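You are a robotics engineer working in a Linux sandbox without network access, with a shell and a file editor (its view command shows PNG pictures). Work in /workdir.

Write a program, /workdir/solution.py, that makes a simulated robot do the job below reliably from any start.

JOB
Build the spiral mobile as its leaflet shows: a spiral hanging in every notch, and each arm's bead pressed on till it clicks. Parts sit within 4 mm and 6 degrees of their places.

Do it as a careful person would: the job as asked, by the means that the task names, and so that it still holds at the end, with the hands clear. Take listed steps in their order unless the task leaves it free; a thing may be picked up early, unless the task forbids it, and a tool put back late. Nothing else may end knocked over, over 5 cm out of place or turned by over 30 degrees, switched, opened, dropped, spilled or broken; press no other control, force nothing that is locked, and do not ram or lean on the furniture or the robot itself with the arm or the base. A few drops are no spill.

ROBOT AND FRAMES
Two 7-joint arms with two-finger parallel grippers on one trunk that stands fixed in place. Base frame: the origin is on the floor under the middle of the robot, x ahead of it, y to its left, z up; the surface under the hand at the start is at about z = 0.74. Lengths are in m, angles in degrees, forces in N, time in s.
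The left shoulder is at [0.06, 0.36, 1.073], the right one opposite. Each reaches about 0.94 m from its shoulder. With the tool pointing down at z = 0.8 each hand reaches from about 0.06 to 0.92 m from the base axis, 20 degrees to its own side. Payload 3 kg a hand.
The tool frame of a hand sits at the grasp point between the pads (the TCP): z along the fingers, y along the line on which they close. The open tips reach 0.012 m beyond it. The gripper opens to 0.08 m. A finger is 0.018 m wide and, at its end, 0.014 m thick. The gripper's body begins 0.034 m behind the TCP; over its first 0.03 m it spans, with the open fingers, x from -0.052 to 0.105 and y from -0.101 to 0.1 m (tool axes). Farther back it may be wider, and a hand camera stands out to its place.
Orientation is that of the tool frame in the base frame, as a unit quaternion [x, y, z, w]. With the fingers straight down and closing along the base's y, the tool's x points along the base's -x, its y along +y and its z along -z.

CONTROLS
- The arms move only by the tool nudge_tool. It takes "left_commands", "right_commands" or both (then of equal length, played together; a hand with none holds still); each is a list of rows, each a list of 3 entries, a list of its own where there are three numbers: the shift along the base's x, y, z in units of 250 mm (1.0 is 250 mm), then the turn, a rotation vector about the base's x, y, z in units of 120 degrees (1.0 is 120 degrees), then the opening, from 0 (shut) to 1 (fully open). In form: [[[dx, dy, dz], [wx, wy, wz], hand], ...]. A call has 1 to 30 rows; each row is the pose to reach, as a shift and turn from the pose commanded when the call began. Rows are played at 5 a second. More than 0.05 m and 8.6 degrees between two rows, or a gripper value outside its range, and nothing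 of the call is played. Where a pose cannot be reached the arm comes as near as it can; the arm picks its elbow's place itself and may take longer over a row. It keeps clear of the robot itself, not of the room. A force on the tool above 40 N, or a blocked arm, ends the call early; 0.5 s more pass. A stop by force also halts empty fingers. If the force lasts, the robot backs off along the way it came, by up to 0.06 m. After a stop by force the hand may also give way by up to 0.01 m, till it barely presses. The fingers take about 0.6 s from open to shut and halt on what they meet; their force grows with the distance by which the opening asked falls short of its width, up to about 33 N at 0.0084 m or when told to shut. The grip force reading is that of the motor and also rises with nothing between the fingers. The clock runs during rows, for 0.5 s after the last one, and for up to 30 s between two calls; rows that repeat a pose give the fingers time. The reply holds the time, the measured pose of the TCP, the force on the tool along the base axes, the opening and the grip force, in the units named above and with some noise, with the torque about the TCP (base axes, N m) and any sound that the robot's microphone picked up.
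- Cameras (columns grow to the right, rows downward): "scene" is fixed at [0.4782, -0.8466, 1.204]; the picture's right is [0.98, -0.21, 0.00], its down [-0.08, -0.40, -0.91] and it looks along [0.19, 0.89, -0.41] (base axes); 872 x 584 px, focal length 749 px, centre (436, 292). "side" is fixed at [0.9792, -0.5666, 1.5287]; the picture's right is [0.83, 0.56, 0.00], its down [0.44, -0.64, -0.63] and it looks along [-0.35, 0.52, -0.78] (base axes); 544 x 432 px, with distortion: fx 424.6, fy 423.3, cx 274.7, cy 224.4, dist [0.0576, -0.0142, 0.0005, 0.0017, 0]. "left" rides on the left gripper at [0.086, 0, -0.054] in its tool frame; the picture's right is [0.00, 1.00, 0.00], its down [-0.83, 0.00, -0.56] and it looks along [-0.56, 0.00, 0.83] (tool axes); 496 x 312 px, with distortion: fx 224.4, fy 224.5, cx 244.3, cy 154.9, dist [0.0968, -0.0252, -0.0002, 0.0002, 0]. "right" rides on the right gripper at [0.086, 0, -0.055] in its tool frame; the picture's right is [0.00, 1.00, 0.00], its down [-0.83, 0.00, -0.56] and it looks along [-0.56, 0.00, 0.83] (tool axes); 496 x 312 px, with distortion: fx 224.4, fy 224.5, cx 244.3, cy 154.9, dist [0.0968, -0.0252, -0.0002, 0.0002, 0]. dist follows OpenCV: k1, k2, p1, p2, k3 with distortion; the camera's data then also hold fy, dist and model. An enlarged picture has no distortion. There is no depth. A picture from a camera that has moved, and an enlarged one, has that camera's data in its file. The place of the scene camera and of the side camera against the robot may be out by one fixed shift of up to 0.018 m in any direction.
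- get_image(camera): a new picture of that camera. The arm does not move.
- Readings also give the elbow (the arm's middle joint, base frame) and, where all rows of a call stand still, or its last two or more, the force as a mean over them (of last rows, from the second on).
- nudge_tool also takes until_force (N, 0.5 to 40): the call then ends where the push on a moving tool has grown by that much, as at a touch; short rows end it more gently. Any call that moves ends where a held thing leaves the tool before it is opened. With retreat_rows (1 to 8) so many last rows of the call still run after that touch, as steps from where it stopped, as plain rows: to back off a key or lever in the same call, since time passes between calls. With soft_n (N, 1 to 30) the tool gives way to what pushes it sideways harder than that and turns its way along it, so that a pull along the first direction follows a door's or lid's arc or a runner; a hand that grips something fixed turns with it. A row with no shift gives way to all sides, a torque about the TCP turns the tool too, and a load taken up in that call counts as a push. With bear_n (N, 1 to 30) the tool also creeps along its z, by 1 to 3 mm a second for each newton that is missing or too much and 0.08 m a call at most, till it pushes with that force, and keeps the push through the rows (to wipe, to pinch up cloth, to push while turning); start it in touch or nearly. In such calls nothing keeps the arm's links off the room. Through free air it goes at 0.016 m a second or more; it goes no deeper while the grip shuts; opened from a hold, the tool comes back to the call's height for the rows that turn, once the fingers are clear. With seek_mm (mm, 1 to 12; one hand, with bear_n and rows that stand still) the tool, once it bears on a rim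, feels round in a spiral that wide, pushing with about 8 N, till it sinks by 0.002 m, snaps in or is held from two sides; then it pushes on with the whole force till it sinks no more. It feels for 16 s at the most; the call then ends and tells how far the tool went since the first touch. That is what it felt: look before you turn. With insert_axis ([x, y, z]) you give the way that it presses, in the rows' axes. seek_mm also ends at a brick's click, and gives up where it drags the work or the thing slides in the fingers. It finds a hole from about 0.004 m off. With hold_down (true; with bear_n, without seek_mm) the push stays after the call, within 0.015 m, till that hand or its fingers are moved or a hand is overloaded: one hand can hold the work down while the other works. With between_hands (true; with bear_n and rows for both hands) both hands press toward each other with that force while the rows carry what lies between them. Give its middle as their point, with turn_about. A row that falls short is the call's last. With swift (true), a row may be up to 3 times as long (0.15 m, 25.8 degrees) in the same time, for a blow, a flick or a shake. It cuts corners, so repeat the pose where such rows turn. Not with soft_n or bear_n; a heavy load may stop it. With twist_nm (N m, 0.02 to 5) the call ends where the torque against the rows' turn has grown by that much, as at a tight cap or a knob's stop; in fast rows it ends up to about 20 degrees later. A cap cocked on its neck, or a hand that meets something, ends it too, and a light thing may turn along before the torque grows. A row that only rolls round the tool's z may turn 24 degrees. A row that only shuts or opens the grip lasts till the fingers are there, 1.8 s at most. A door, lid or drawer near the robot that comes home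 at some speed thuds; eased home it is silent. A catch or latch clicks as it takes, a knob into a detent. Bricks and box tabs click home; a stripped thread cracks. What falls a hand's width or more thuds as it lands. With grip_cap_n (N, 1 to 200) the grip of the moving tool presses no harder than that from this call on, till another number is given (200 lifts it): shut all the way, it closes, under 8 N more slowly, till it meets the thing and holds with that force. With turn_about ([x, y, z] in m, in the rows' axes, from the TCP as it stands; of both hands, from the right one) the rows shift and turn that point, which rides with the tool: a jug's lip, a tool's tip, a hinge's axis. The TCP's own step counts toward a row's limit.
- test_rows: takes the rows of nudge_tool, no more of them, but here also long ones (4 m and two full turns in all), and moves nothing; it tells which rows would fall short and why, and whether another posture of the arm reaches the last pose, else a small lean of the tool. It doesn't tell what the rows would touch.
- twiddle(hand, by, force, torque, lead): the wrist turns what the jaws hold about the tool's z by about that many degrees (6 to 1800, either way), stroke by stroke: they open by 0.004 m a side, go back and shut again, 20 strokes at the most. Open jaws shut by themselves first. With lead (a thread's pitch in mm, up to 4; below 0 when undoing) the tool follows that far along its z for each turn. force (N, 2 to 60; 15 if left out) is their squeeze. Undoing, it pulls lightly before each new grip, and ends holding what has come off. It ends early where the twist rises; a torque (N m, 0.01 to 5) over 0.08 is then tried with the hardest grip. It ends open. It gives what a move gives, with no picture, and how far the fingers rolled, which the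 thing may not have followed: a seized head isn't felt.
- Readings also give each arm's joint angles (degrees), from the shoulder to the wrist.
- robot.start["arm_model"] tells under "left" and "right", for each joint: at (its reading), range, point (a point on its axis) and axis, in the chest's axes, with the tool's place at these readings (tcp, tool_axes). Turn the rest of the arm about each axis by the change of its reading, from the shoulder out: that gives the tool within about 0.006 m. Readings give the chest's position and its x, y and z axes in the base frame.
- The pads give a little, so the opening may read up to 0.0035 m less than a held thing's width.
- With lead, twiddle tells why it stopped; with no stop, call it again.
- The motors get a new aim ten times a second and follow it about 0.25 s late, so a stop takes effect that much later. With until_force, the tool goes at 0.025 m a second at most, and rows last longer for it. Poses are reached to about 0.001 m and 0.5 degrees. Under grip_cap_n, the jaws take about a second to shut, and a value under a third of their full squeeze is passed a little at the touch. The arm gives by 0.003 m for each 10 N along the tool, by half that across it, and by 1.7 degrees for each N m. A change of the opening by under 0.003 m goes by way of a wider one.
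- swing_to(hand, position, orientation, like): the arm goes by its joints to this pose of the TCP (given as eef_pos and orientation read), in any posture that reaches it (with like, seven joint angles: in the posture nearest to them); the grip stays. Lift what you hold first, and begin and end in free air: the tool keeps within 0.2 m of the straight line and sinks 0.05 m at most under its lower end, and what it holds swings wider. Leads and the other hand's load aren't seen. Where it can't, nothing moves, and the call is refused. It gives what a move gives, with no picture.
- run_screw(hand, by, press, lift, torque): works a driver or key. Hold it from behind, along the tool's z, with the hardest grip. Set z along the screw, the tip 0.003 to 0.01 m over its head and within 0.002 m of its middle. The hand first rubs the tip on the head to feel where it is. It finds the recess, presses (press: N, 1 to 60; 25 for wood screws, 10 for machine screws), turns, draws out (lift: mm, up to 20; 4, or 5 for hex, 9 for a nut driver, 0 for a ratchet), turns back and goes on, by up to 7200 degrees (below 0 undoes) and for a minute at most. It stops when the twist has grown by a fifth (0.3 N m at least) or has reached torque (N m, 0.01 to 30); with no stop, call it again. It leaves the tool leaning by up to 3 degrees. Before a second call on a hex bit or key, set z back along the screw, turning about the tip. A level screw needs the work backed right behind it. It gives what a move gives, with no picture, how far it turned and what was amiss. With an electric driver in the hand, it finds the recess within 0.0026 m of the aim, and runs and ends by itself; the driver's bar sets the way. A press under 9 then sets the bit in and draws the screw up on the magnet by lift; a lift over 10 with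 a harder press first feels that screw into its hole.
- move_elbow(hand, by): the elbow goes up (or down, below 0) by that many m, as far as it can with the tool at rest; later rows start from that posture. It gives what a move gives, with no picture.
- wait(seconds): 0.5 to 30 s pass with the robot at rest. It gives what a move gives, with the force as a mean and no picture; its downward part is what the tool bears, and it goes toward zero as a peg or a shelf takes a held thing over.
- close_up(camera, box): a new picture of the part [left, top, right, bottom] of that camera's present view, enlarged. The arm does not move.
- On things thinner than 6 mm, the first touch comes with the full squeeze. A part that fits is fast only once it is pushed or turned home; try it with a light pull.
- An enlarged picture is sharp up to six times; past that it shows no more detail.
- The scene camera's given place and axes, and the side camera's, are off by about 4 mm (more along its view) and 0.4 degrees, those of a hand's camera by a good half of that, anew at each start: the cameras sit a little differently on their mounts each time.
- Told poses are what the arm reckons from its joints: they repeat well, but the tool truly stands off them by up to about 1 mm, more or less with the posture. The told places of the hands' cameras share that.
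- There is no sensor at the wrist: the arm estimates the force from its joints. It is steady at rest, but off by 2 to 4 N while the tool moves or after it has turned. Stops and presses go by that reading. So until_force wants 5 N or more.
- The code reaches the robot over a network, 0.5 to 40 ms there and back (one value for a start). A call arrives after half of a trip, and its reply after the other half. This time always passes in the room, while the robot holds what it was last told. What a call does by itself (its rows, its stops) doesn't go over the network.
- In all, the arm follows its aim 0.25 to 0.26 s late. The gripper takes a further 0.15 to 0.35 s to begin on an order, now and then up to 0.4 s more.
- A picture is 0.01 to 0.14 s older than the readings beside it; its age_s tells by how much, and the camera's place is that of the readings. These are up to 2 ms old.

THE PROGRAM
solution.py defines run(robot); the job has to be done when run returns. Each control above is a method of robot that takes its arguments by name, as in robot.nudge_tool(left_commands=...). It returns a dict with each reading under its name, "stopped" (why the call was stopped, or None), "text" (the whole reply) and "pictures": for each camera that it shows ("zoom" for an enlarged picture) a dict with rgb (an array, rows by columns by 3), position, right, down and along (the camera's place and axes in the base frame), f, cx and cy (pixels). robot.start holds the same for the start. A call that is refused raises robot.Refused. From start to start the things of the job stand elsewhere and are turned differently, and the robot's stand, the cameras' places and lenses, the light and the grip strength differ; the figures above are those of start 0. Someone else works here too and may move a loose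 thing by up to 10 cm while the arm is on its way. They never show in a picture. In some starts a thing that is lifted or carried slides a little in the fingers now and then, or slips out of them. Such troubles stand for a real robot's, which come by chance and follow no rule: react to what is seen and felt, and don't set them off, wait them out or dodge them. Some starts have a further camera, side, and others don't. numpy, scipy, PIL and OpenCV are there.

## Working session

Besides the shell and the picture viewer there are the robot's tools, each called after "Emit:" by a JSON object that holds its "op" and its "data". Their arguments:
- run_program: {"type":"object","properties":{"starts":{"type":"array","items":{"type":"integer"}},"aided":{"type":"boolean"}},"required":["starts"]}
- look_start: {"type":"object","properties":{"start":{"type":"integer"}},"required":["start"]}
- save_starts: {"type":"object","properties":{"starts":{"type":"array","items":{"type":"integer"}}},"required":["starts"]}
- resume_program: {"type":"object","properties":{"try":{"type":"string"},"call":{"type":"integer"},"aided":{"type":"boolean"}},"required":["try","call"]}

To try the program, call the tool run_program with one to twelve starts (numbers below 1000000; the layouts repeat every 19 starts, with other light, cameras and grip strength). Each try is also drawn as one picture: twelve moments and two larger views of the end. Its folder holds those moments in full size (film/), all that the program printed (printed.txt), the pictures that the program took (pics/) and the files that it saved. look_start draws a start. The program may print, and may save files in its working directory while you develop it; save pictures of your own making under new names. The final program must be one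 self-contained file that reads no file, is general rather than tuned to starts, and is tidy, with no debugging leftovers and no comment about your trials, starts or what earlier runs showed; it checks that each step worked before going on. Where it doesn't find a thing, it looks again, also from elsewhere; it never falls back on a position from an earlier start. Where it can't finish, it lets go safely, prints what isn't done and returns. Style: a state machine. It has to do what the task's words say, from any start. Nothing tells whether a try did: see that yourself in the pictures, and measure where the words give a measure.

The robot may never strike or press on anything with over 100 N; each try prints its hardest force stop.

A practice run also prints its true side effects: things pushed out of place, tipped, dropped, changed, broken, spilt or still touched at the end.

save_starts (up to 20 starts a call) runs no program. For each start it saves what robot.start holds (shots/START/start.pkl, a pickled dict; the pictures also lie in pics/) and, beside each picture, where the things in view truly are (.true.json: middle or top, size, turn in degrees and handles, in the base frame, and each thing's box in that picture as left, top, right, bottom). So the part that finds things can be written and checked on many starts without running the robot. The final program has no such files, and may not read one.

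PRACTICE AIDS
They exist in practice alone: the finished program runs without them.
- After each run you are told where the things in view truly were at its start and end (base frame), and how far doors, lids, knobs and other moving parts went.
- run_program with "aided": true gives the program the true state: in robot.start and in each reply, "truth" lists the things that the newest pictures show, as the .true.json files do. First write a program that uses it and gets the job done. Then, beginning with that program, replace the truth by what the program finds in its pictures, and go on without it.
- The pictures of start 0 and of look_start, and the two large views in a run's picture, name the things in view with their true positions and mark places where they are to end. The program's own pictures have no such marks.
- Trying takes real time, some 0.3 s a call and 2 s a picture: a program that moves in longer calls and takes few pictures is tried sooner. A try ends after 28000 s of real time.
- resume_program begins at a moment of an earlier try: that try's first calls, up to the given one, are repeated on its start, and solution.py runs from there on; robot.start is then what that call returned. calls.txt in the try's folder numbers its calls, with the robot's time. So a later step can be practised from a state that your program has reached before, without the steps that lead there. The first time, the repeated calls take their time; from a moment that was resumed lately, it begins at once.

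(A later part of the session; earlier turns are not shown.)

View /workdir/runs/050_start108/film.png

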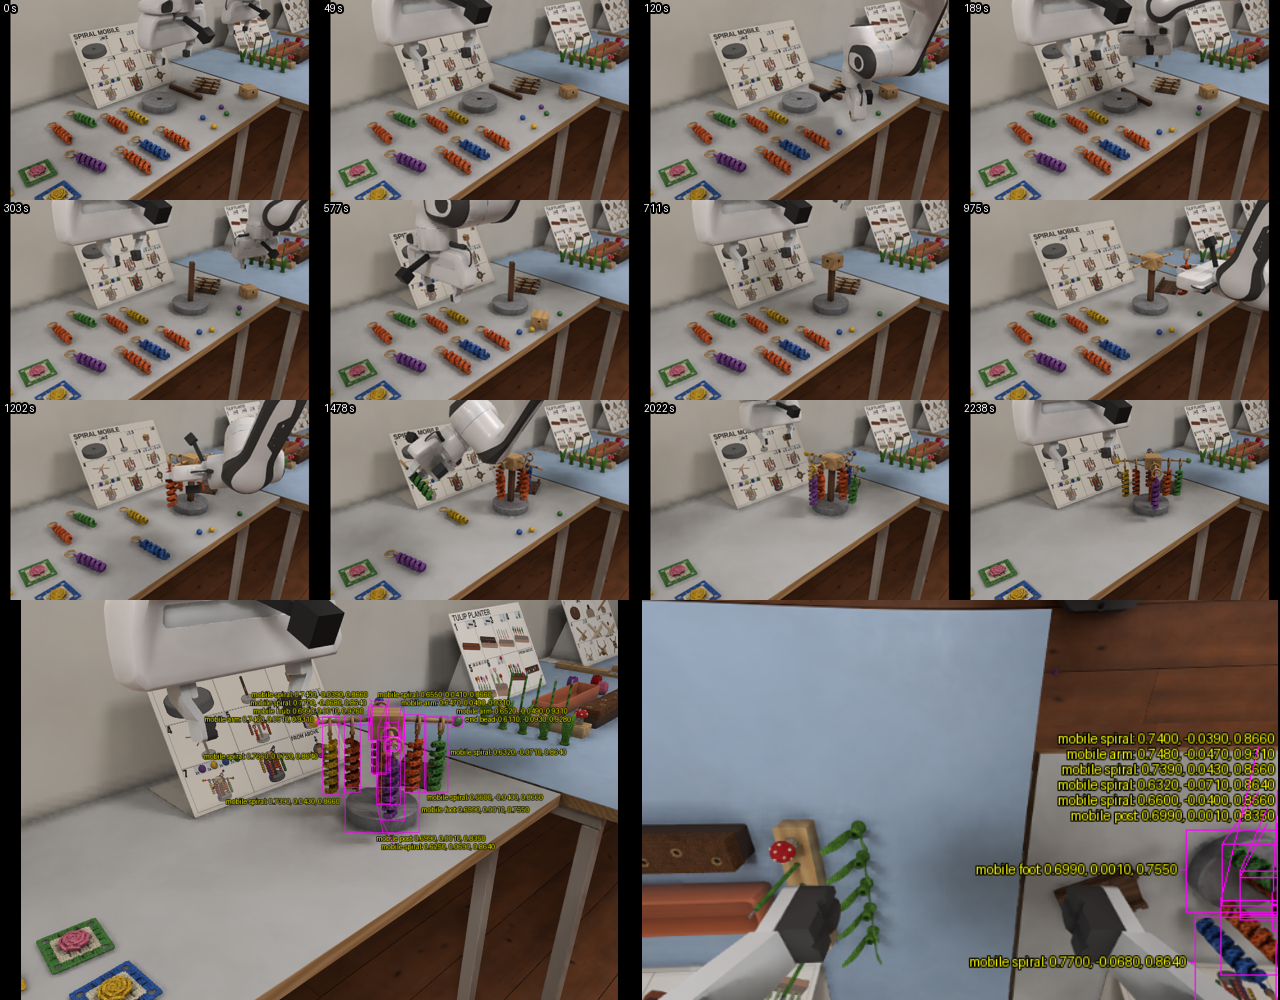

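```bash
cd /workdir && wc -l src/*.py && cat src/i_steps.py
```

```text
   114 src/a_head.py
   210 src/b_fit.py
   109 src/c_shapes.py
   243 src/d_find.py
   151 src/d_lost.py
   454 src/e_plan.py
   387 src/f_hand.py
   133 src/g_world.py
   583 src/h_work.py
   618 src/i_steps.py
  3002 total
# ---------------------------------------------------------------- the leaflet's steps

class State(Enum):
    SURVEY = "finding the parts"
    SEARCH = "finding a part again"
    CLEAR = "making room for the mobile"
    POST = "the post in the foot"
    HUB = "the hub on the post"
    ARMS = "the arms in the hub"
    INNER = "the inner spirals"
    OUTER = "the outer spirals"
    BEADS = "the beads"
    CHECK = "checking the arms"
    FINISH = "standing the mobile upright"
    DONE = "done"


# The arms in the order in which they come round in each step, so that the purple one ends in front.
ROUNDS = {State.ARMS: (0, 3, 2, 1), State.INNER: (0, 3, 2, 1), State.OUTER: (1, 0, 3, 2), State.BEADS: (2, 1, 0, 3)}
MISSES = np.array([[0, 0], [0, 1], [0, -1], [1, 0], [-1, 0], [0, 2], [0, -2]])


def station_yaws(k):
    """The hub's yaw with arm k pointing at the robot, and after it others that leave more room at the sides."""
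    return [180 - 90 * k + aside for aside in (0, -45, 45, -25, 25, -65, 65)]


def coloured(classes, colour, points):
    """The share of these points that has the colour, in the view that shows least of it."""
    return min(seen.share(seen.colour[colour], points) for seen in classes)


def shows_pin(classes, bead, inward):
    """Whether bare metal is to be seen over or before a bead that has been pressed this way."""
    line, metal = bead + np.outer(np.linspace(0.003, 0.022, 20), inward), classes.grey & (classes.value > 0.4)
    return max(classes.share(metal, line + np.cross(Z, inward) * aside) for aside in (-0.002, 0, 0.002)) > 0.12


class Builder(Workshop):
    def __init__(self, robot):
        super().__init__(robot)
        self.upright, self.misses, self.sought = False, Counter(), set()
        self.clicked, self.unchecked, self.mended, self.suspect = set(), set(), set(), set()

    def open_work(self):
        """For each state, what is left of it."""
        mobile = self.mobile
        if self.place is None:
            return {State.SURVEY: [None]}
        done = {State.ARMS: mobile.arms, State.BEADS: mobile.beads,
                State.INNER: {k for k, notch in mobile.spirals if notch == "inner"},
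                State.OUTER: {k for k, notch in mobile.spirals if notch == "outer"}}
        busy = any(hand.held for hand in self.hands)
        work = {State.SEARCH: [name for name in PARTS if self.missing(name) and name not in self.sought and not busy],
                State.CLEAR: [] if mobile.post or self.right.held else self.in_the_way(),
                State.POST: [None] * (mobile.post is None), State.HUB: [None] * (mobile.hub is None),
                **{state: [k for k in order if k not in done[state]] for state, order in ROUNDS.items()},
                State.CHECK: sorted(self.unchecked & mobile.beads), State.FINISH: [None] * (not self.upright)}
        return {state: left for state, left in work.items() if left}

    def in_the_way(self):
        return [thing for thing in self.world.things if thing.kind != "post"
                and (in_the_way(thing, self.mobile.foot.p, self.place) or not self.movable(thing))]

    def survey(self, _):
        world, uncalibrated = self.world, list(self.hands)
        for hand in self.hands:
            self.visit(hand, OUTLOOKS[0])
            hand.white = hand.white * table_colour(hand.look()) / 128
        for outlooks in (OUTLOOKS[:4], OUTLOOKS[4:7], OUTLOOKS[7:]):
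            for hand in self.hands:
                self.park(self.other(hand))
                for outlook in outlooks:
                    self.visit(hand, outlook)
                    if hand in uncalibrated and hand.calibrate():
                        uncalibrated.remove(hand)
                    self.observe(hand, mapping=True)
            if world.foot() and world.leaflet and all(len(world.named(name)) >= count for name, count in PARTS.items()):
                break
        self.park(self.right)
        if world.foot() is None:
            raise Trouble("the foot is not to be seen")
        self.plan()

    def plan(self):
        world = self.world
        world.mobile = Mobile(world.foot())
        world.rack = [Thing("rack", arm.pose) for arm in world.named("arm") if not on_table(arm)]
        world.floor.finish(world.things, world.mobile.foot, world.leaflet)
        self.place = choose_place(self.right.chain, world.floor, world.things, world.mobile.foot, world.leaflet)

    def recover(self, name):
        """A part that isn't found now is looked for again when its turn comes."""
        self.search(name)
        if self.missing(name):
            self.sought.add(name)

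    def clear(self, thing):
        if not self.free(thing, anyhow):
            raise Trouble(f"the {thing.name} can't be moved")

    def look_down_on(self, point, far):
        """Brings the right hand's camera over a point, as straight above it as the arm can."""
        hand = self.right
        self.park(self.left)
        bearing = azimuth_of(point - hand.chain.shoulder)
        for further, aside, tilt in product((0, 0.07), (0, -20, 20), (34, 22, 10)):
            R = lean(bearing + aside, tilt, True)
            goal = Pose(point - R @ hand.camera(Z * (far + further)), R)
            q = hand.chain.posture(goal)
            if q is not None and hand.clearance(q, self.world.obstacles()) > 0.02:
                return self.travel(hand, goal, q)
        raise Trouble("the right hand can't look down there")

    def view_socket(self):
        hand, mobile = self.right, self.mobile
        hand.grip(OPEN)
        for _ in range(3):
            self.look_down_on(mobile.foot.p, 0.19)
            view = self.look(hand, mobile.foot.p, 0.025)
            foot, support = fit_pose(socket_outline, mobile.foot, (0.002, 0.002, 0.003), (0, 0, 6), [view])
            if support > 0.7:
                mobile.foot = flat(view.on_level(view.project(foot.p), mobile.foot.p[2]), foot.yaw)
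                return
            for foot in find_feet(Classes(self.look(hand))):
                mobile.foot = foot.pose
        raise Trouble("the foot isn't where it was seen")

    def view_post(self):
        """Finds the standing post, and with it the foot."""
        hand, mobile = self.right, self.mobile
        hand.grip(OPEN)
        for aside in ((-0.08, 0, 0), (0, -0.08, 0), (0, 0.08, 0)):
            self.look_down_on(mobile.foot.p + aside, 0.36)
            posts = find_standing_posts(Classes(self.look(hand)))
            near = [post for post in posts if norm(post.pose.p - mobile.post.p) < 0.15]
            if near:
                return mobile.stand(max(near, key=lambda post: post.merit).pose)
        mobile.post = None
        raise Trouble("the post doesn't stand in the foot")

    def drawn(self, tool, spin, share=1.0):
        """Where a tool that grips the post is once the foot has gone that share of its way, turning by spin."""
        foot = self.mobile.foot.p
        return flat(foot + (self.place - foot) * share, spin * share) * tool.shifted(-foot)

    def way_in(self, post):
        """The best way round to seat the held post and then draw the foot to its place by a low grip."""
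        chain, mobile, world, ways = self.right.chain, self.mobile, self.world, []
        others = [thing for thing in world.things + [world.leaflet] if thing and thing.kind != "post"]
        obstacles = np.vstack([body_of(others), TRUNK])

        def is_clear(path):
            return all(hand_gap(pose, 0.045, obstacles) > 0.008 for pose in path)

        for quarter in range(4):
            seat = mobile.seat_of_post() * flat((0, 0, 0), 90 * quarter)
            tool = seat * post.pose.inverse()
            if hand_gap(tool, 0.045, obstacles) < 0.008 or chain.posture(tool.shifted(Z * 0.06), tool) is None:
                continue
            for spin in (0, 30, -30, 60, -60):
                lows = (Pose([*tool.p[:2], height], tool.R) for height in TABLE + np.arange(0.08, 0.13, 0.005))
                paths = ([tool] + [self.drawn(low, spin, share) for share in np.linspace(0, 1, 6)] for low in lows)
                paths = (path + [path[-1].shifted(-path[-1].R[:, 2] * 0.06)] for path in paths)
                path = next(filter(is_clear, paths), None)
                q = path and chain.posture(tool.shifted(Z * 0.06), *path)
                if q is not None and links_gap(chain.links(q)[1], obstacles) > 0.05:
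                    height = path[1].p[2]
                    merit = min(chain.margin(q), 25) - 1000 * max(height, TABLE + 0.095) - abs(spin) / 4
                    ways.append((merit, seat, q, height, spin))
                    break
        return max(ways, key=lambda way: way[0])[1:] if ways else None

    def lower_home(self, hand, tool, depth, slack):
        """Lowers the held part by its joint's depth to this pose of the tool, feeling for the way in if it must."""
        hand.go(tool.shifted(Z * (depth + 0.004 + slack)))
        hand.step(-Z * (depth + 0.008 + 2 * slack), pace=0.003, touch=8)
        if hand.pose.p[2] > tool.p[2] + 0.003:
            hand.seek(-Z, 12, 4)
        if abs(hand.pose.p[2] - tool.p[2]) > slack:
            raise Trouble(f"the {hand.held.name} doesn't go home")

    def set_post(self, _):
        hand, mobile = self.right, self.mobile
        if not hand.held:
            self.view_socket()
        self.fetch(hand, "post", accept=self.way_in)
        way = self.way_in(hand.held)
        if way is None:
            raise Trouble("the hand can't bring the post to the socket")
        seat, q, height, spin = way
        self.travel(hand, (seat * hand.held.pose.inverse()).shifted(Z * 0.06), q)
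        self.inspect(hand)
        try:
            with suppress(Slip):
                self.lower_home(hand, seat * hand.held.pose.inverse(), SOCKET_DEPTH, 0.01)
        except Trouble:
            hand.step(Z * 0.05, pace=0.01)
            raise
        hand.grip(0.035)
        mobile.post = mobile.seat_of_post()
        try:
            self.draw_foot(hand, height, spin)
        finally:
            hand.grip(0.045)
            hand.step(-hand.pose.R[:, 2] * 0.06, pace=0.012)

    def draw_foot(self, hand, height, spin):
        """Grips the seated post low down, so that the foot doesn't tip, and draws it to the mobile's place."""
        way = self.place - self.mobile.foot.p
        if norm(way) > 0.005:
            hand.go(Pose([*hand.pose.p[:2], height], hand.pose.R), touch=8)
            hand.grip(0)
            start = hand.pose
            try:
                hand.step(self.drawn(start, spin).p - start.p + unit(way) * 0.005, Z * spin, pace=0.005)
                hand.step(-unit(way) * 0.005, pace=0.002)
            finally:
                post = hand.pose * start.inverse() * self.mobile.post
                self.mobile.stand(flat([*post.p[:2], self.mobile.post.p[2]], post.yaw))

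    def set_hub(self, _):
        hand, mobile = self.right, self.mobile
        if not hand.held:
            self.view_post()
        self.fetch(hand, "hub")
        ways = []
        for quarter in range(4):
            tool = mobile.seat_of_hub() * flat((0, 0, 0), 90 * quarter) * hand.held.pose.inverse()
            q = hand.chain.posture(tool.shifted(Z * 0.06), tool.shifted(Z * 0.05 - heading(tool.yaw) * 0.05), tool)
            if q is not None:
                ways.append((abs(q[6]), tool, q))
        if not ways:
            raise Trouble("the hand can't bring the hub to the post")
        _, tool, q = min(ways, key=lambda way: way[0])
        self.travel(hand, tool.shifted(Z * 0.06), q)
        views = []
        for side in (1, -1):
            hand.go(tool.shifted(Z * 0.05 - heading(tool.yaw) * 0.045 + heading(tool.yaw + 90) * side * 0.03))
            views.append(self.look(hand, mobile.post(SIGNS * POST / 2), 0.015))
        post, support = fit_pose(standing_post_outline, mobile.post, (0.004, 0.004, 0.0006), (2, 2, 5), views,
                                 pivot=mobile.foot)
        if support < 0.4:
            raise Trouble("the post isn't where it was seen")
        mobile.stand(post)
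        hand.go(tool.shifted(Z * 0.05))
        self.inspect(hand)
        seat = flat(mobile.seat_of_hub().p, hand.load.pose.yaw + wrap(post.yaw - hand.load.pose.yaw, 90))
        tool = seat * hand.held.pose.inverse()
        with suppress(Slip), self.leaving(hand, tool.shifted(Z * 0.08)):
            self.lower_home(hand, tool, HUB_DEPTH, 0.004)
            hand.grip(0.072)
        mobile.hub = flat(seat.p, wrap(seat.yaw + 90, 90) - 90 - 90 * ROUNDS[State.ARMS][0])
        try:
            self.view_hub(hand)
        except Trouble:
            mobile.hub = None
            raise

    def watch_hub(self):
        """The hub's pose, as the left hand's camera sees it from the front."""
        hand, hub = self.left, self.mobile.hub
        R = lean(azimuth_of(hub.p - hand.chain.shoulder), 20)
        goal = Pose(hub.p - R @ hand.camera(Z * 0.36), R)
        if norm(goal.p - hand.pose.p) > 0.04:
            self.travel(hand, goal)
        seen = self.fit_hub([self.look(hand, hub(SIGNS * HUB / 2), 0.02)], (0.006, 0.006, 0.0003), (2, 2, 2))
        if seen is None:
            raise Trouble("the hub can't be watched")
        return seen

    def fit_arm(self, k):
        hand, mobile = self.right, self.mobile
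        if self.left.held:
            return self.put_back(self.left)
        self.fetch(hand, "arm", [facing - 90 * k for facing in (-90, -120, -60, -150, 180)])
        tool = mobile.seat_of_arm(k) * hand.held.pose.inverse()
        inward = heading(mobile.arm(k).yaw)
        above = tool.shifted(Z * 0.07 - inward * 0.02)
        q = hand.chain.posture(above, tool.shifted(-inward * 0.03), tool.shifted(inward * 0.01))
        self.travel(hand, above, q)
        views = []
        for side in (1, -1):
            hand.go(above.shifted(np.cross(Z, inward) * side * 0.045))
            views.append(self.look(hand, mobile.hub(SIGNS * HUB / 2), 0.012))
        hub = self.fit_hub(views, (0.004, 0.004, 0.001), (2, 2, 3))
        if hub is None:
            raise Trouble("the hub isn't where it was seen")
        mobile.settle(hub)
        hand.go(above)
        self.inspect(hand)
        with suppress(Slip):
            self.insert_arm(k)
        hand.grip(0.024)
        mobile.arms.add(k)
        mobile.settle(hub)
        hand.step(Z * 0.07, pace=0.012)
        self.seat_arm(k)

    def insert_arm(self, k):
        """The post gives way too easily for a miss to be felt, so the left hand's camera watches the hub."""
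        hand = self.right
        seat = self.mobile.seat_of_arm(k) * self.correction("arm")
        home, inward = seat * hand.held.pose.inverse(), seat.R[:, 0]

        def at(depth):
            return home.shifted(inward * (depth - BORE_DEPTH))

        def pushed():
            return (self.watch_hub().p - unpushed.p) @ inward

        hand.go(at(-0.009).shifted(Z * 0.01))
        hand.go(at(-0.004))
        unpushed = self.watch_hub()
        try:
            hand.go(at(0.006), pace=0.002, touch=10)
            if pushed() > 0.003:
                hand.wiggle(inward, 0.0018)
            if pushed() > 0.004 or hand.go(at(BORE_DEPTH + 0.001), pace=0.002, touch=10) or pushed() > 0.009:
                self.misses["arm"] += 1
                raise Trouble("the arm doesn't go into the hub")
        except Trouble:
            hand.go(at(-0.025), pace=0.003)
            raise

    def correction(self, kind):
        """The shift across its way in with which a part is tried; one that has worked is kept."""
        return Pose(np.r_[0, MISSES[self.misses[kind] % len(MISSES)] * 0.001])

    def seat_arm(self, k):
        """Looks whether arm k is right in; if not, pushes it home by its pin, with the side of a finger."""
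        hand, mobile = self.right, self.mobile
        stands = [hand.pose.shifted(heading(mobile.arm(k).yaw + 90) * aside) for aside in (0.04, -0.04)]
        for _ in range(5):
            stand = stands[0]
            hand.go(stand)
            self.view_hub(hand)
            try:
                arm = self.view_arm(hand, k, [stand])[0]
            except Trouble:
                stands.pop(0)
                if stands and k in mobile.arms:
                    continue
                mobile.arms.discard(k)
                raise
            inward = heading(arm.yaw)
            short = (mobile.arm(k).p - arm.p) @ inward
            if short < 0.002:
                return
            touching = Pose(arm.p - stand.R @ [-0.009, hand.aim / 2 + 0.007, 0.002], stand.R)
            above = touching.shifted(Z * 0.05 - inward * 0.008)
            hand.go(above)
            with self.leaving(hand, above):
                hand.go(touching.shifted(-inward * 0.008))
                hand.go(touching.shifted(inward * (short + 0.002)), pace=0.002, touch=8)
                hand.go(touching.shifted(-inward * 0.005), pace=0.003)

    def view_arm(self, hand, k, stands):
        """Measures arm k from these poses of the hand. Gives its pose, and the views."""
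        mobile, views = self.mobile, []
        for stand in stands:
            hand.go(stand)
            views.append(self.look(hand, mobile.arm(k)(corners((0, 0.093), (0,), (0, -0.018))), 0.014))
        parts = [part for part in mobile.parts() if part.kind in ("spiral", "bead")]
        guess = mobile.arm(k)
        arm, support = fit_pose(lambda eye: arm_outline(eye, ARM_LEN - BORE_DEPTH - 0.003), guess,
                                (0.005, 0.004, 0.002), (0, 3, 4), views, body_of(parts), guess * Pose(X * 0.1))
        if support < 0.4:
            if k in self.suspect:
                self.lose_arm(k)
            self.suspect ^= {k}
            raise Trouble("an arm isn't where it should be")
        self.suspect.discard(k)
        return arm, views

    def lose_arm(self, k):
        """Takes in that arm k has fallen out of the hub, with all that was on it."""
        mobile = self.mobile
        tip = mobile.arm(k).p
        for name in ("arm", "orange spiral", f"{COLOURS[k]} spiral") + (f"{COLOURS[k]} bead",) * (k in mobile.beads):
            self.world.last_seen[name] = tip
        mobile.spirals -= set(product([k], NOTCH))
        for done in (mobile.arms, mobile.beads, self.clicked, self.mended):
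            done.discard(k)

    def stands(self, k):
        """The left hand's pose before the tip of arm k, and those to the left and right that it looks from."""
        arm = self.mobile.arm(k)
        R, inward = lean(arm.yaw, 90, True), heading(arm.yaw)
        return [Pose(arm.p - inward * back + np.cross(Z, inward) * side - Z * 0.01, R)
                for back, side in ((0.065, 0), (0.045, 0.06), (0.045, -0.06))]

    def come_to_arm(self, k):
        """Brings the left hand, level, before arm k; measures the arm, and what the hand holds."""
        hand = self.left
        front, *sides = self.stands(k)
        self.travel(hand, sides[0], hand.chain.posture(*sides, front, front.shifted(front.R[:, 2] * 0.14 - Z * 0.045)))
        if hand.held and hand.held.kind == "spiral":
            self.inspect(hand)
        arm = self.view_arm(hand, k, sides)[0]
        if hand.held:
            hand.go(front)
            self.inspect(hand)
        return arm

    def find_ring(self, arm, views, notch, colour):
        """The spiral that was hung toward this notch, wherever on the arm it has ended; None if there is none."""
        classes, best, best_merit = [Classes(view) for view in views], None, 1.15
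        for aside in (0, -1, 1, -2, 2, -3, -4, -5, -6, -7):
            along = NOTCH[notch] + 0.008 * aside
            if along > 0 and best_merit < 1.35:
                guess = hanging(arm, along)
                ring, support = fit_pose(ring_outline, guess, (0.001, 0.001, 0.005), (10, 4, 2), views,
                                         carried(arm, BODIES["arm"]), guess * Pose(X * RING_R))
                coil = ring(corners(-COIL_FROM - np.arange(0.002, 0.012, 0.002), np.linspace(-0.006, 0.006, 5), (0,)))
                merit = support + coloured(classes, colour, coil) - 0.2 * (aside != 0)
                if merit > best_merit:
                    best, best_merit = Thing("spiral", ring, colour), merit
        return best

    def thread(self, arm, notch, first):
        """Leads the held spiral's ring along the arm from the first place on, and leaves it in the notch."""
        hand = self.left
        level, upright = Pose(R=lean(arm.yaw, 90, True)), Pose(R=hanging(arm, 0).R @ hand.held.pose.R.T)
        R, ring = level.toward(upright, min(1, 20 / (norm(turn_of(upright.R @ level.R.T)) + 1e-6))).R, hand.held

        def ring_at(along, drop=0.0):
            return Pose(arm(X * along) - Z * drop - R @ ring.pose.p, R)

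        with suppress(Slip), self.leaving(hand, ring_at(-0.05, 0.004), 0.046):
            for along in first:
                hand.go(ring_at(along), pace=0.015)
            if hand.go(ring_at(NOTCH[notch]), pace=0.008, touch=8):
                raise Trouble(f"the ring of the {ring.name} caught on the arm")
            hand.go(ring_at(NOTCH[notch], 0.008), pace=0.002)
            hand.grip(0.046)

    def true_up(self, k, notch, measured=None):
        """Sees that the spiral hangs straight in its notch; if it doesn't, takes it once more and sets it there."""
        hand, colour = self.left, COLOURS[k] if notch == "outer" else "orange"
        front, *sides = self.stands(k)
        for tries_left in (2, 1, 0):
            arm, views = measured or self.view_arm(hand, k, sides)
            spiral, measured = self.find_ring(arm, views, notch, colour), None
            hand.go(front)
            if spiral is None:
                self.mobile.spirals.discard((k, notch))
                raise Trouble(f"the {colour} spiral doesn't hang on its arm")
            along = arm.inverse()(spiral.pose(X * RING_R))[0]
            twist = wrap(azimuth_of(spiral.pose.R[:, 2]) - arm.yaw, 180)
            if abs(along - NOTCH[notch]) < 0.002 and abs(twist) < 6 or not tries_left:
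                return
            tool = Pose(spiral.pose(-X * 0.045), turn(Z * np.clip(twist, -12, 12) / 2) @ front.R)
            hand.grip(0.046)
            hand.go(tool.shifted(-front.R[:, 2] * (along + 0.05)))
            hand.go(tool, pace=0.01)
            hand.grip(0, SQUEEZE["spiral"][0])
            hand.held = spiral.at(hand.pose.inverse() * spiral.pose)
            self.thread(arm, notch, [along])

    def hang(self, k, notch, name):
        self.fetch(self.left, name, station_yaws(k))
        self.turn_to(station_yaws(k)[0])
        self.park(self.right)
        self.thread(self.come_to_arm(k), notch, (-0.035, -0.012))
        self.mobile.spirals.add((k, notch))
        self.true_up(k, notch)

    def hang_inner(self, k):
        self.hang(k, "inner", "orange spiral")

    def hang_outer(self, k):
        self.hang(k, "outer", f"{COLOURS[k]} spiral")

    @contextmanager
    def holding_hub(self, k):
        """Turns arm k to the front, where the right hand holds the hub against presses along it."""
        self.turn_to(station_yaws(k)[0])
        self.grip_hub(quarters=[k])
        try:
            yield
        finally:
            self.release_hub()

    def press_bead(self, k):
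        hand, mobile = self.left, self.mobile
        self.fetch(hand, f"{COLOURS[k]} bead", station_yaws(k))
        with self.holding_hub(k):
            arm = self.come_to_arm(k)
            home = bead_seat(arm.shifted(Z * 0.0005) * self.correction("bead")) * hand.held.pose.inverse()
            inward, clicks = arm.R[:, 0], hand.link.clicks
            hand.go(home.shifted(-inward * 0.03))
            hand.go(home.shifted(-inward * (PIN_LEN + 0.003)))
            with suppress(Slip), self.leaving(hand, home.shifted(-inward * 0.06), 0.04):
                if self.press_on(home, inward):
                    hand.grip(0.04)
            if not hand.held:
                mobile.beads.add(k)
                self.unchecked.add(k)
                if hand.link.clicks > clicks:
                    self.clicked.add(k)
                return self.true_arm(k)
            self.misses["bead"] += 1
            self.suspect.add(k)
            self.view_arm(hand, k, self.stands(k)[1:])
        self.put_back(hand)
        raise Trouble(f"the {COLOURS[k]} bead missed its pin")

    def press_on(self, home, inward):
        """Presses the held bead against its pin till it clicks. Tells whether the pin has gone into it."""
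        hand = self.left
        clicks, bead = hand.link.clicks, hand.held
        for overtravel in (0.009, 0.009, 0.012, 0.015):
            hand.press(home.p + inward * overtravel)
            if hand.link.clicks > clicks:
                break
            view = hand.look(extent(hand.load), 0.012)
            seen = hand.load.fitted(*SLID_PLAY[1], [view], hand.pose)[0]
            if (seen.p - home(bead.pose.p)) @ inward < -0.004 or shows_pin(Classes(view), seen.p, inward):
                # An arm that rests on the bead would be drawn out of the hub by it.
                hand.step(-Z * 0.016, pace=0.003, touch=8)
                hand.step(-inward * 0.035, pace=0.005)
                return False
            # The pin is in, but askew: a new grip lets the bead come straight.
            hand.grip(0.026)
            hand.grip(0)
            hand.held = bead
        return True

    def true_arm(self, k, crept=False):
        """With the hub held: presses the bead till it has clicked and the arm is home, and trues the outer spiral."""
        hand, mobile = self.left, self.mobile
        front, *sides = self.stands(k)
        for overtravel in (0.006, 0.009, 0.012, None):
            arm, views = self.view_arm(hand, k, sides)
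            bead = fit_bead(Thing("bead", bead_seat(arm), COLOURS[k]), (0.001, 0.001, 0.004), views)[0]
            hand.go(front)
            if coloured(map(Classes, views), COLOURS[k], bead(SIGNS * 0.004)) < 0.5:
                mobile.beads.discard(k)
                self.clicked.discard(k)
                raise Trouble(f"the {COLOURS[k]} bead isn't on its pin")
            inward, clicks = arm.R[:, 0], hand.link.clicks
            short = (bead_seat(mobile.arm(k)).p - bead.p) @ inward
            if k in self.clicked and short < 0.003 and not crept or overtravel is None:
                break
            crept = False
            touching = Pose(bead.p - inward * (BEAD_R + 0.012), front.R)
            hand.grip(0.002)
            with self.leaving(hand, touching.shifted(-inward * 0.04)):
                hand.go(touching.shifted(-inward * 0.006))
                hand.press(touching.p + inward * (max(short, 0) + overtravel))
            if hand.link.clicks > clicks:
                self.clicked.add(k)
        self.unchecked.discard(k)
        self.true_up(k, "outer", (arm, views))

    def check_arm(self, k):
        with self.holding_hub(k):
            self.come_to_arm(k)
            self.true_arm(k, True)

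    def finish(self, _):
        """Stands the mobile upright, and looks from above whether an arm has crept out of the hub."""
        hand, mobile = self.right, self.mobile
        self.turn_to(station_yaws(ROUNDS[State.BEADS][-1])[0])
        self.look_down_on(mobile.hub.p, 0.22)
        self.view_hub(hand)
        for k in set(range(4)) - self.mended:
            bead = Thing("bead", bead_seat(mobile.arm(k)), COLOURS[k])
            seen, support = fit_bead(bead, (0.0005, 0.004, 0.004), [self.look(hand, bead.pose.p, 0.025)])
            if support < 0.3 or (bead.pose.p - seen.p) @ mobile.arm(k).R[:, 0] > 0.0008:
                self.unchecked.add(k)
        self.mended |= self.unchecked
        self.upright = not self.unchecked

    def let_go(self):
        """Lays down whatever is held, and brings both hands to rest."""
        for hand in sorted(self.hands, key=lambda hand: 0 if self.place is None else norm(hand.pose.p - self.place)):
            for _ in range(3):
                try:
                    if hand.held:
                        self.put_back(hand)
                    self.park(hand)
                    break
                except Exception as trouble:
                    print(f"While letting go: {trouble}.")

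    def run(self):
        steps = {State.SURVEY: self.survey, State.SEARCH: self.recover, State.CLEAR: self.clear,
                 State.POST: self.set_post, State.HUB: self.set_hub, State.ARMS: self.fit_arm,
                 State.INNER: self.hang_inner, State.OUTER: self.hang_outer, State.BEADS: self.press_bead,
                 State.CHECK: self.check_arm, State.FINISH: self.finish}
        tries, failures = Counter(), 0
        while failures < 9:
            state, left = next(iter(self.open_work().items()), (State.DONE, None))
            stage = state, len(self.mobile.parts()) if self.mobile else 0
            tries[stage] += 1
            if state is State.DONE or tries[stage] > 25:
                break
            self.sought = set(filter(self.missing, self.sought))
            try:
                with suppress(Detour):
                    steps[state](left[0])
                failures = 0
            except Exception as trouble:
                print(f"Trouble with {state.value}: {trouble}.")
                failures, self.shaken = failures + 1, True
                if failures % 3 == 0:
                    self.let_go()
        self.let_go()
        undone = [state.value for state in self.open_work() if state is not State.SEARCH]
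        unheard = self.mobile.beads - self.clicked if self.mobile else ()
        undone += [f"the click of the {COLOURS[k]} bead" for k in unheard]
        print("Not done: " + "; ".join(undone) + "." if undone else "The mobile is built.")


def run(robot):
    Builder(robot).run()
```

```bash
cd /workdir && awk '$2>300 && $2<600' runs/050_start108/calls.txt | tr '\n' ';' | cut -c1-6000; echo; ls runs/050_start108/pics | sed -n 90,230p | grep png | tr '\n' ' '
```

```text
187 300.2 s swing_to;188 303.4 s swing_to;189 303.4 s close_up;190 303.7 s close_up;191 304.5 s nudge_tool;192 305.6 s nudge_tool;193 308.5 s nudge_tool;194 310.0 s nudge_tool;195 311.5 s nudge_tool;196 314.8 s nudge_tool;197 317.9 s nudge_tool;198 319.4 s nudge_tool;199 320.5 s nudge_tool;200 322.4 s swing_to;201 323.7 s nudge_tool;202 323.7 s close_up;203 324.2 s close_up;204 325.1 s nudge_tool;205 327.9 s swing_to;206 330.8 s swing_to;207 330.8 s close_up;208 333.7 s swing_to;209 336.5 s swing_to;210 336.5 s close_up;211 344.4 s swing_to;212 347.3 s swing_to;213 347.3 s close_up;214 351.1 s swing_to;215 354.0 s nudge_tool;216 354.0 s close_up;217 354.2 s close_up;218 355.0 s nudge_tool;219 356.5 s nudge_tool;220 359.4 s nudge_tool;221 360.9 s nudge_tool;222 362.4 s nudge_tool;223 364.8 s nudge_tool;224 367.2 s nudge_tool;225 369.1 s nudge_tool;226 370.4 s nudge_tool;227 375.1 s nudge_tool;228 376.0 s nudge_tool;229 378.1 s nudge_tool;230 379.5 s swing_to;231 380.8 s swing_to;232 382.8 s swing_to;233 384.2 s nudge_tool;234 386.6 s swing_to;235 388.1 s swing_to;236 390.2 s nudge_tool;237 390.2 s close_up;238 390.5 s close_up;239 391.5 s nudge_tool;240 394.0 s swing_to;241 396.4 s swing_to;242 397.7 s nudge_tool;243 397.7 s close_up;244 398.7 s nudge_tool;245 401.5 s swing_to;246 404.3 s swing_to;247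 404.3 s close_up;248 411.1 s swing_to;249 413.5 s swing_to;250 414.6 s nudge_tool;251 416.2 s swing_to;252 417.7 s swing_to;253 417.7 s close_up;254 417.7 s close_up;255 420.6 s swing_to;256 423.4 s swing_to;257 423.4 s close_up;258 423.5 s close_up;259 426.6 s swing_to;260 429.8 s swing_to;261 429.8 s close_up;262 429.8 s close_up;263 431.7 s swing_to;264 433.7 s swing_to;265 433.7 s close_up;266 436.2 s swing_to;267 437.8 s swing_to;268 437.8 s close_up;269 438.2 s close_up;270 441.7 s swing_to;271 444.5 s swing_to;272 444.5 s close_up;273 447.2 s swing_to;274 450.0 s swing_to;275 450.0 s close_up;276 455.2 s swing_to;277 457.9 s swing_to;278 457.9 s close_up;279 458.3 s close_up;280 460.1 s swing_to;281 460.1 s close_up;282 462.9 s swing_to;283 465.6 s swing_to;284 465.6 s close_up;285 469.5 s swing_to;286 469.5 s close_up;287 470.0 s close_up;288 472.9 s swing_to;289 475.6 s swing_to;290 475.6 s close_up;291 478.4 s swing_to;292 481.2 s swing_to;293 481.2 s close_up;294 484.9 s swing_to;295 486.3 s swing_to;296 486.3 s close_up;297 486.7 s close_up;298 489.5 s swing_to;299 492.2 s swing_to;300 492.2 s close_up;301 495.0 s swing_to;302 497.7 s swing_to;303 497.7 s close_up;304 501.7 s swing_to;305 502.9 s swing_to;306 502.9 s close_up;307 504.1 s swing_to;308 506.6 s swing_to;309 508.2 s nudge_tool;310 508.3 s close_up;311 509.8 s swing_to;312 509.8 s close_up;313 510.0 s close_up;314 512.8 s swing_to;315 515.6 s swing_to;316 515.6 s close_up;317 518.4 s swing_to;318 521.2 s swing_to;319 521.2 s close_up;320 525.0 s swing_to;321 526.6 s swing_to;322 526.6 s close_up;323 527.1 s close_up;324 529.9 s swing_to;325 532.6 s swing_to;326 532.6 s close_up;327 535.4 s swing_to;328 538.2 s swing_to;329 538.2 s close_up;330 542.1 s swing_to;331 543.9 s swing_to;332 543.9 s close_up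;333 546.4 s swing_to;334 548.5 s swing_to;335 549.9 s swing_to;336 549.9 s close_up;337 552.1 s swing_to;338 554.3 s swing_to;339 556.4 s swing_to;340 557.9 s swing_to;341 557.9 s close_up;342 560.1 s swing_to;343 561.6 s swing_to;344 564.4 s swing_to;345 564.4 s close_up;346 567.5 s swing_to;347 567.5 s close_up;348 567.9 s close_up;349 571.4 s swing_to;350 574.2 s swing_to;351 574.2 s close_up;352 577.0 s swing_to;353 579.8 s swing_to;354 579.8 s close_up;355 582.3 s swing_to;356 584.0 s swing_to;357 584.0 s close_up;358 584.2 s close_up;359 587.0 s swing_to;360 589.8 s swing_to;361 589.8 s close_up;362 592.6 s swing_to;363 595.4 s swing_to;364 595.4 s close_up;365 598.9 s swing_to;

1093_zoom.png 1094_zoom.png 1096_zoom.png 1098_zoom.png 1106_zoom.png 1108_zoom.png 1116_zoom.png 1126_zoom.png 1133_zoom.png 1134_zoom.png 1147_zoom.png 1148_zoom.png 1150_zoom.png 1152_zoom.png 1160_zoom.png 1162_zoom.png 1170_zoom.png 1171_zoom.png 1186_zoom.png 118_zoom.png 1193_zoom.png 1195_zoom.png 1197_zoom.png 119_zoom.png 1206_zoom.png 1209_zoom.png 1219_zoom.png 1230_zoom.png 1237_zoom.png 1238_zoom.png 1255_zoom.png 1263_zoom.png 1265_zoom.png 1267_zoom.png 1278_zoom.png 1280_zoom.png 1290_zoom.png 1301_zoom.png 1309_zoom.png 1310_zoom.png 1329_zoom.png 1337_zoom.png 1339_zoom.png 1341_zoom.png 1349_zoom.png 1351_zoom.png 1361_zoom.png 1362_zoom.png 1365_zoom.png 1366_zoom.png 1371_zoom.png 1372_zoom.png 1377_zoom.png 1380_zoom.png 1383_zoom.png 1386_zoom.png 138_zoom.png 1390_zoom.png 1395_zoom.png 1399_zoom.png 1402_zoom.png 1405_zoom.png 1408_zoom.png 140_zoom.png 1413_zoom.png 1418_zoom.png 141_zoom.png 1422_zoom.png 1425_zoom.png 1429_zoom.png 1434_zoom.png 
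```

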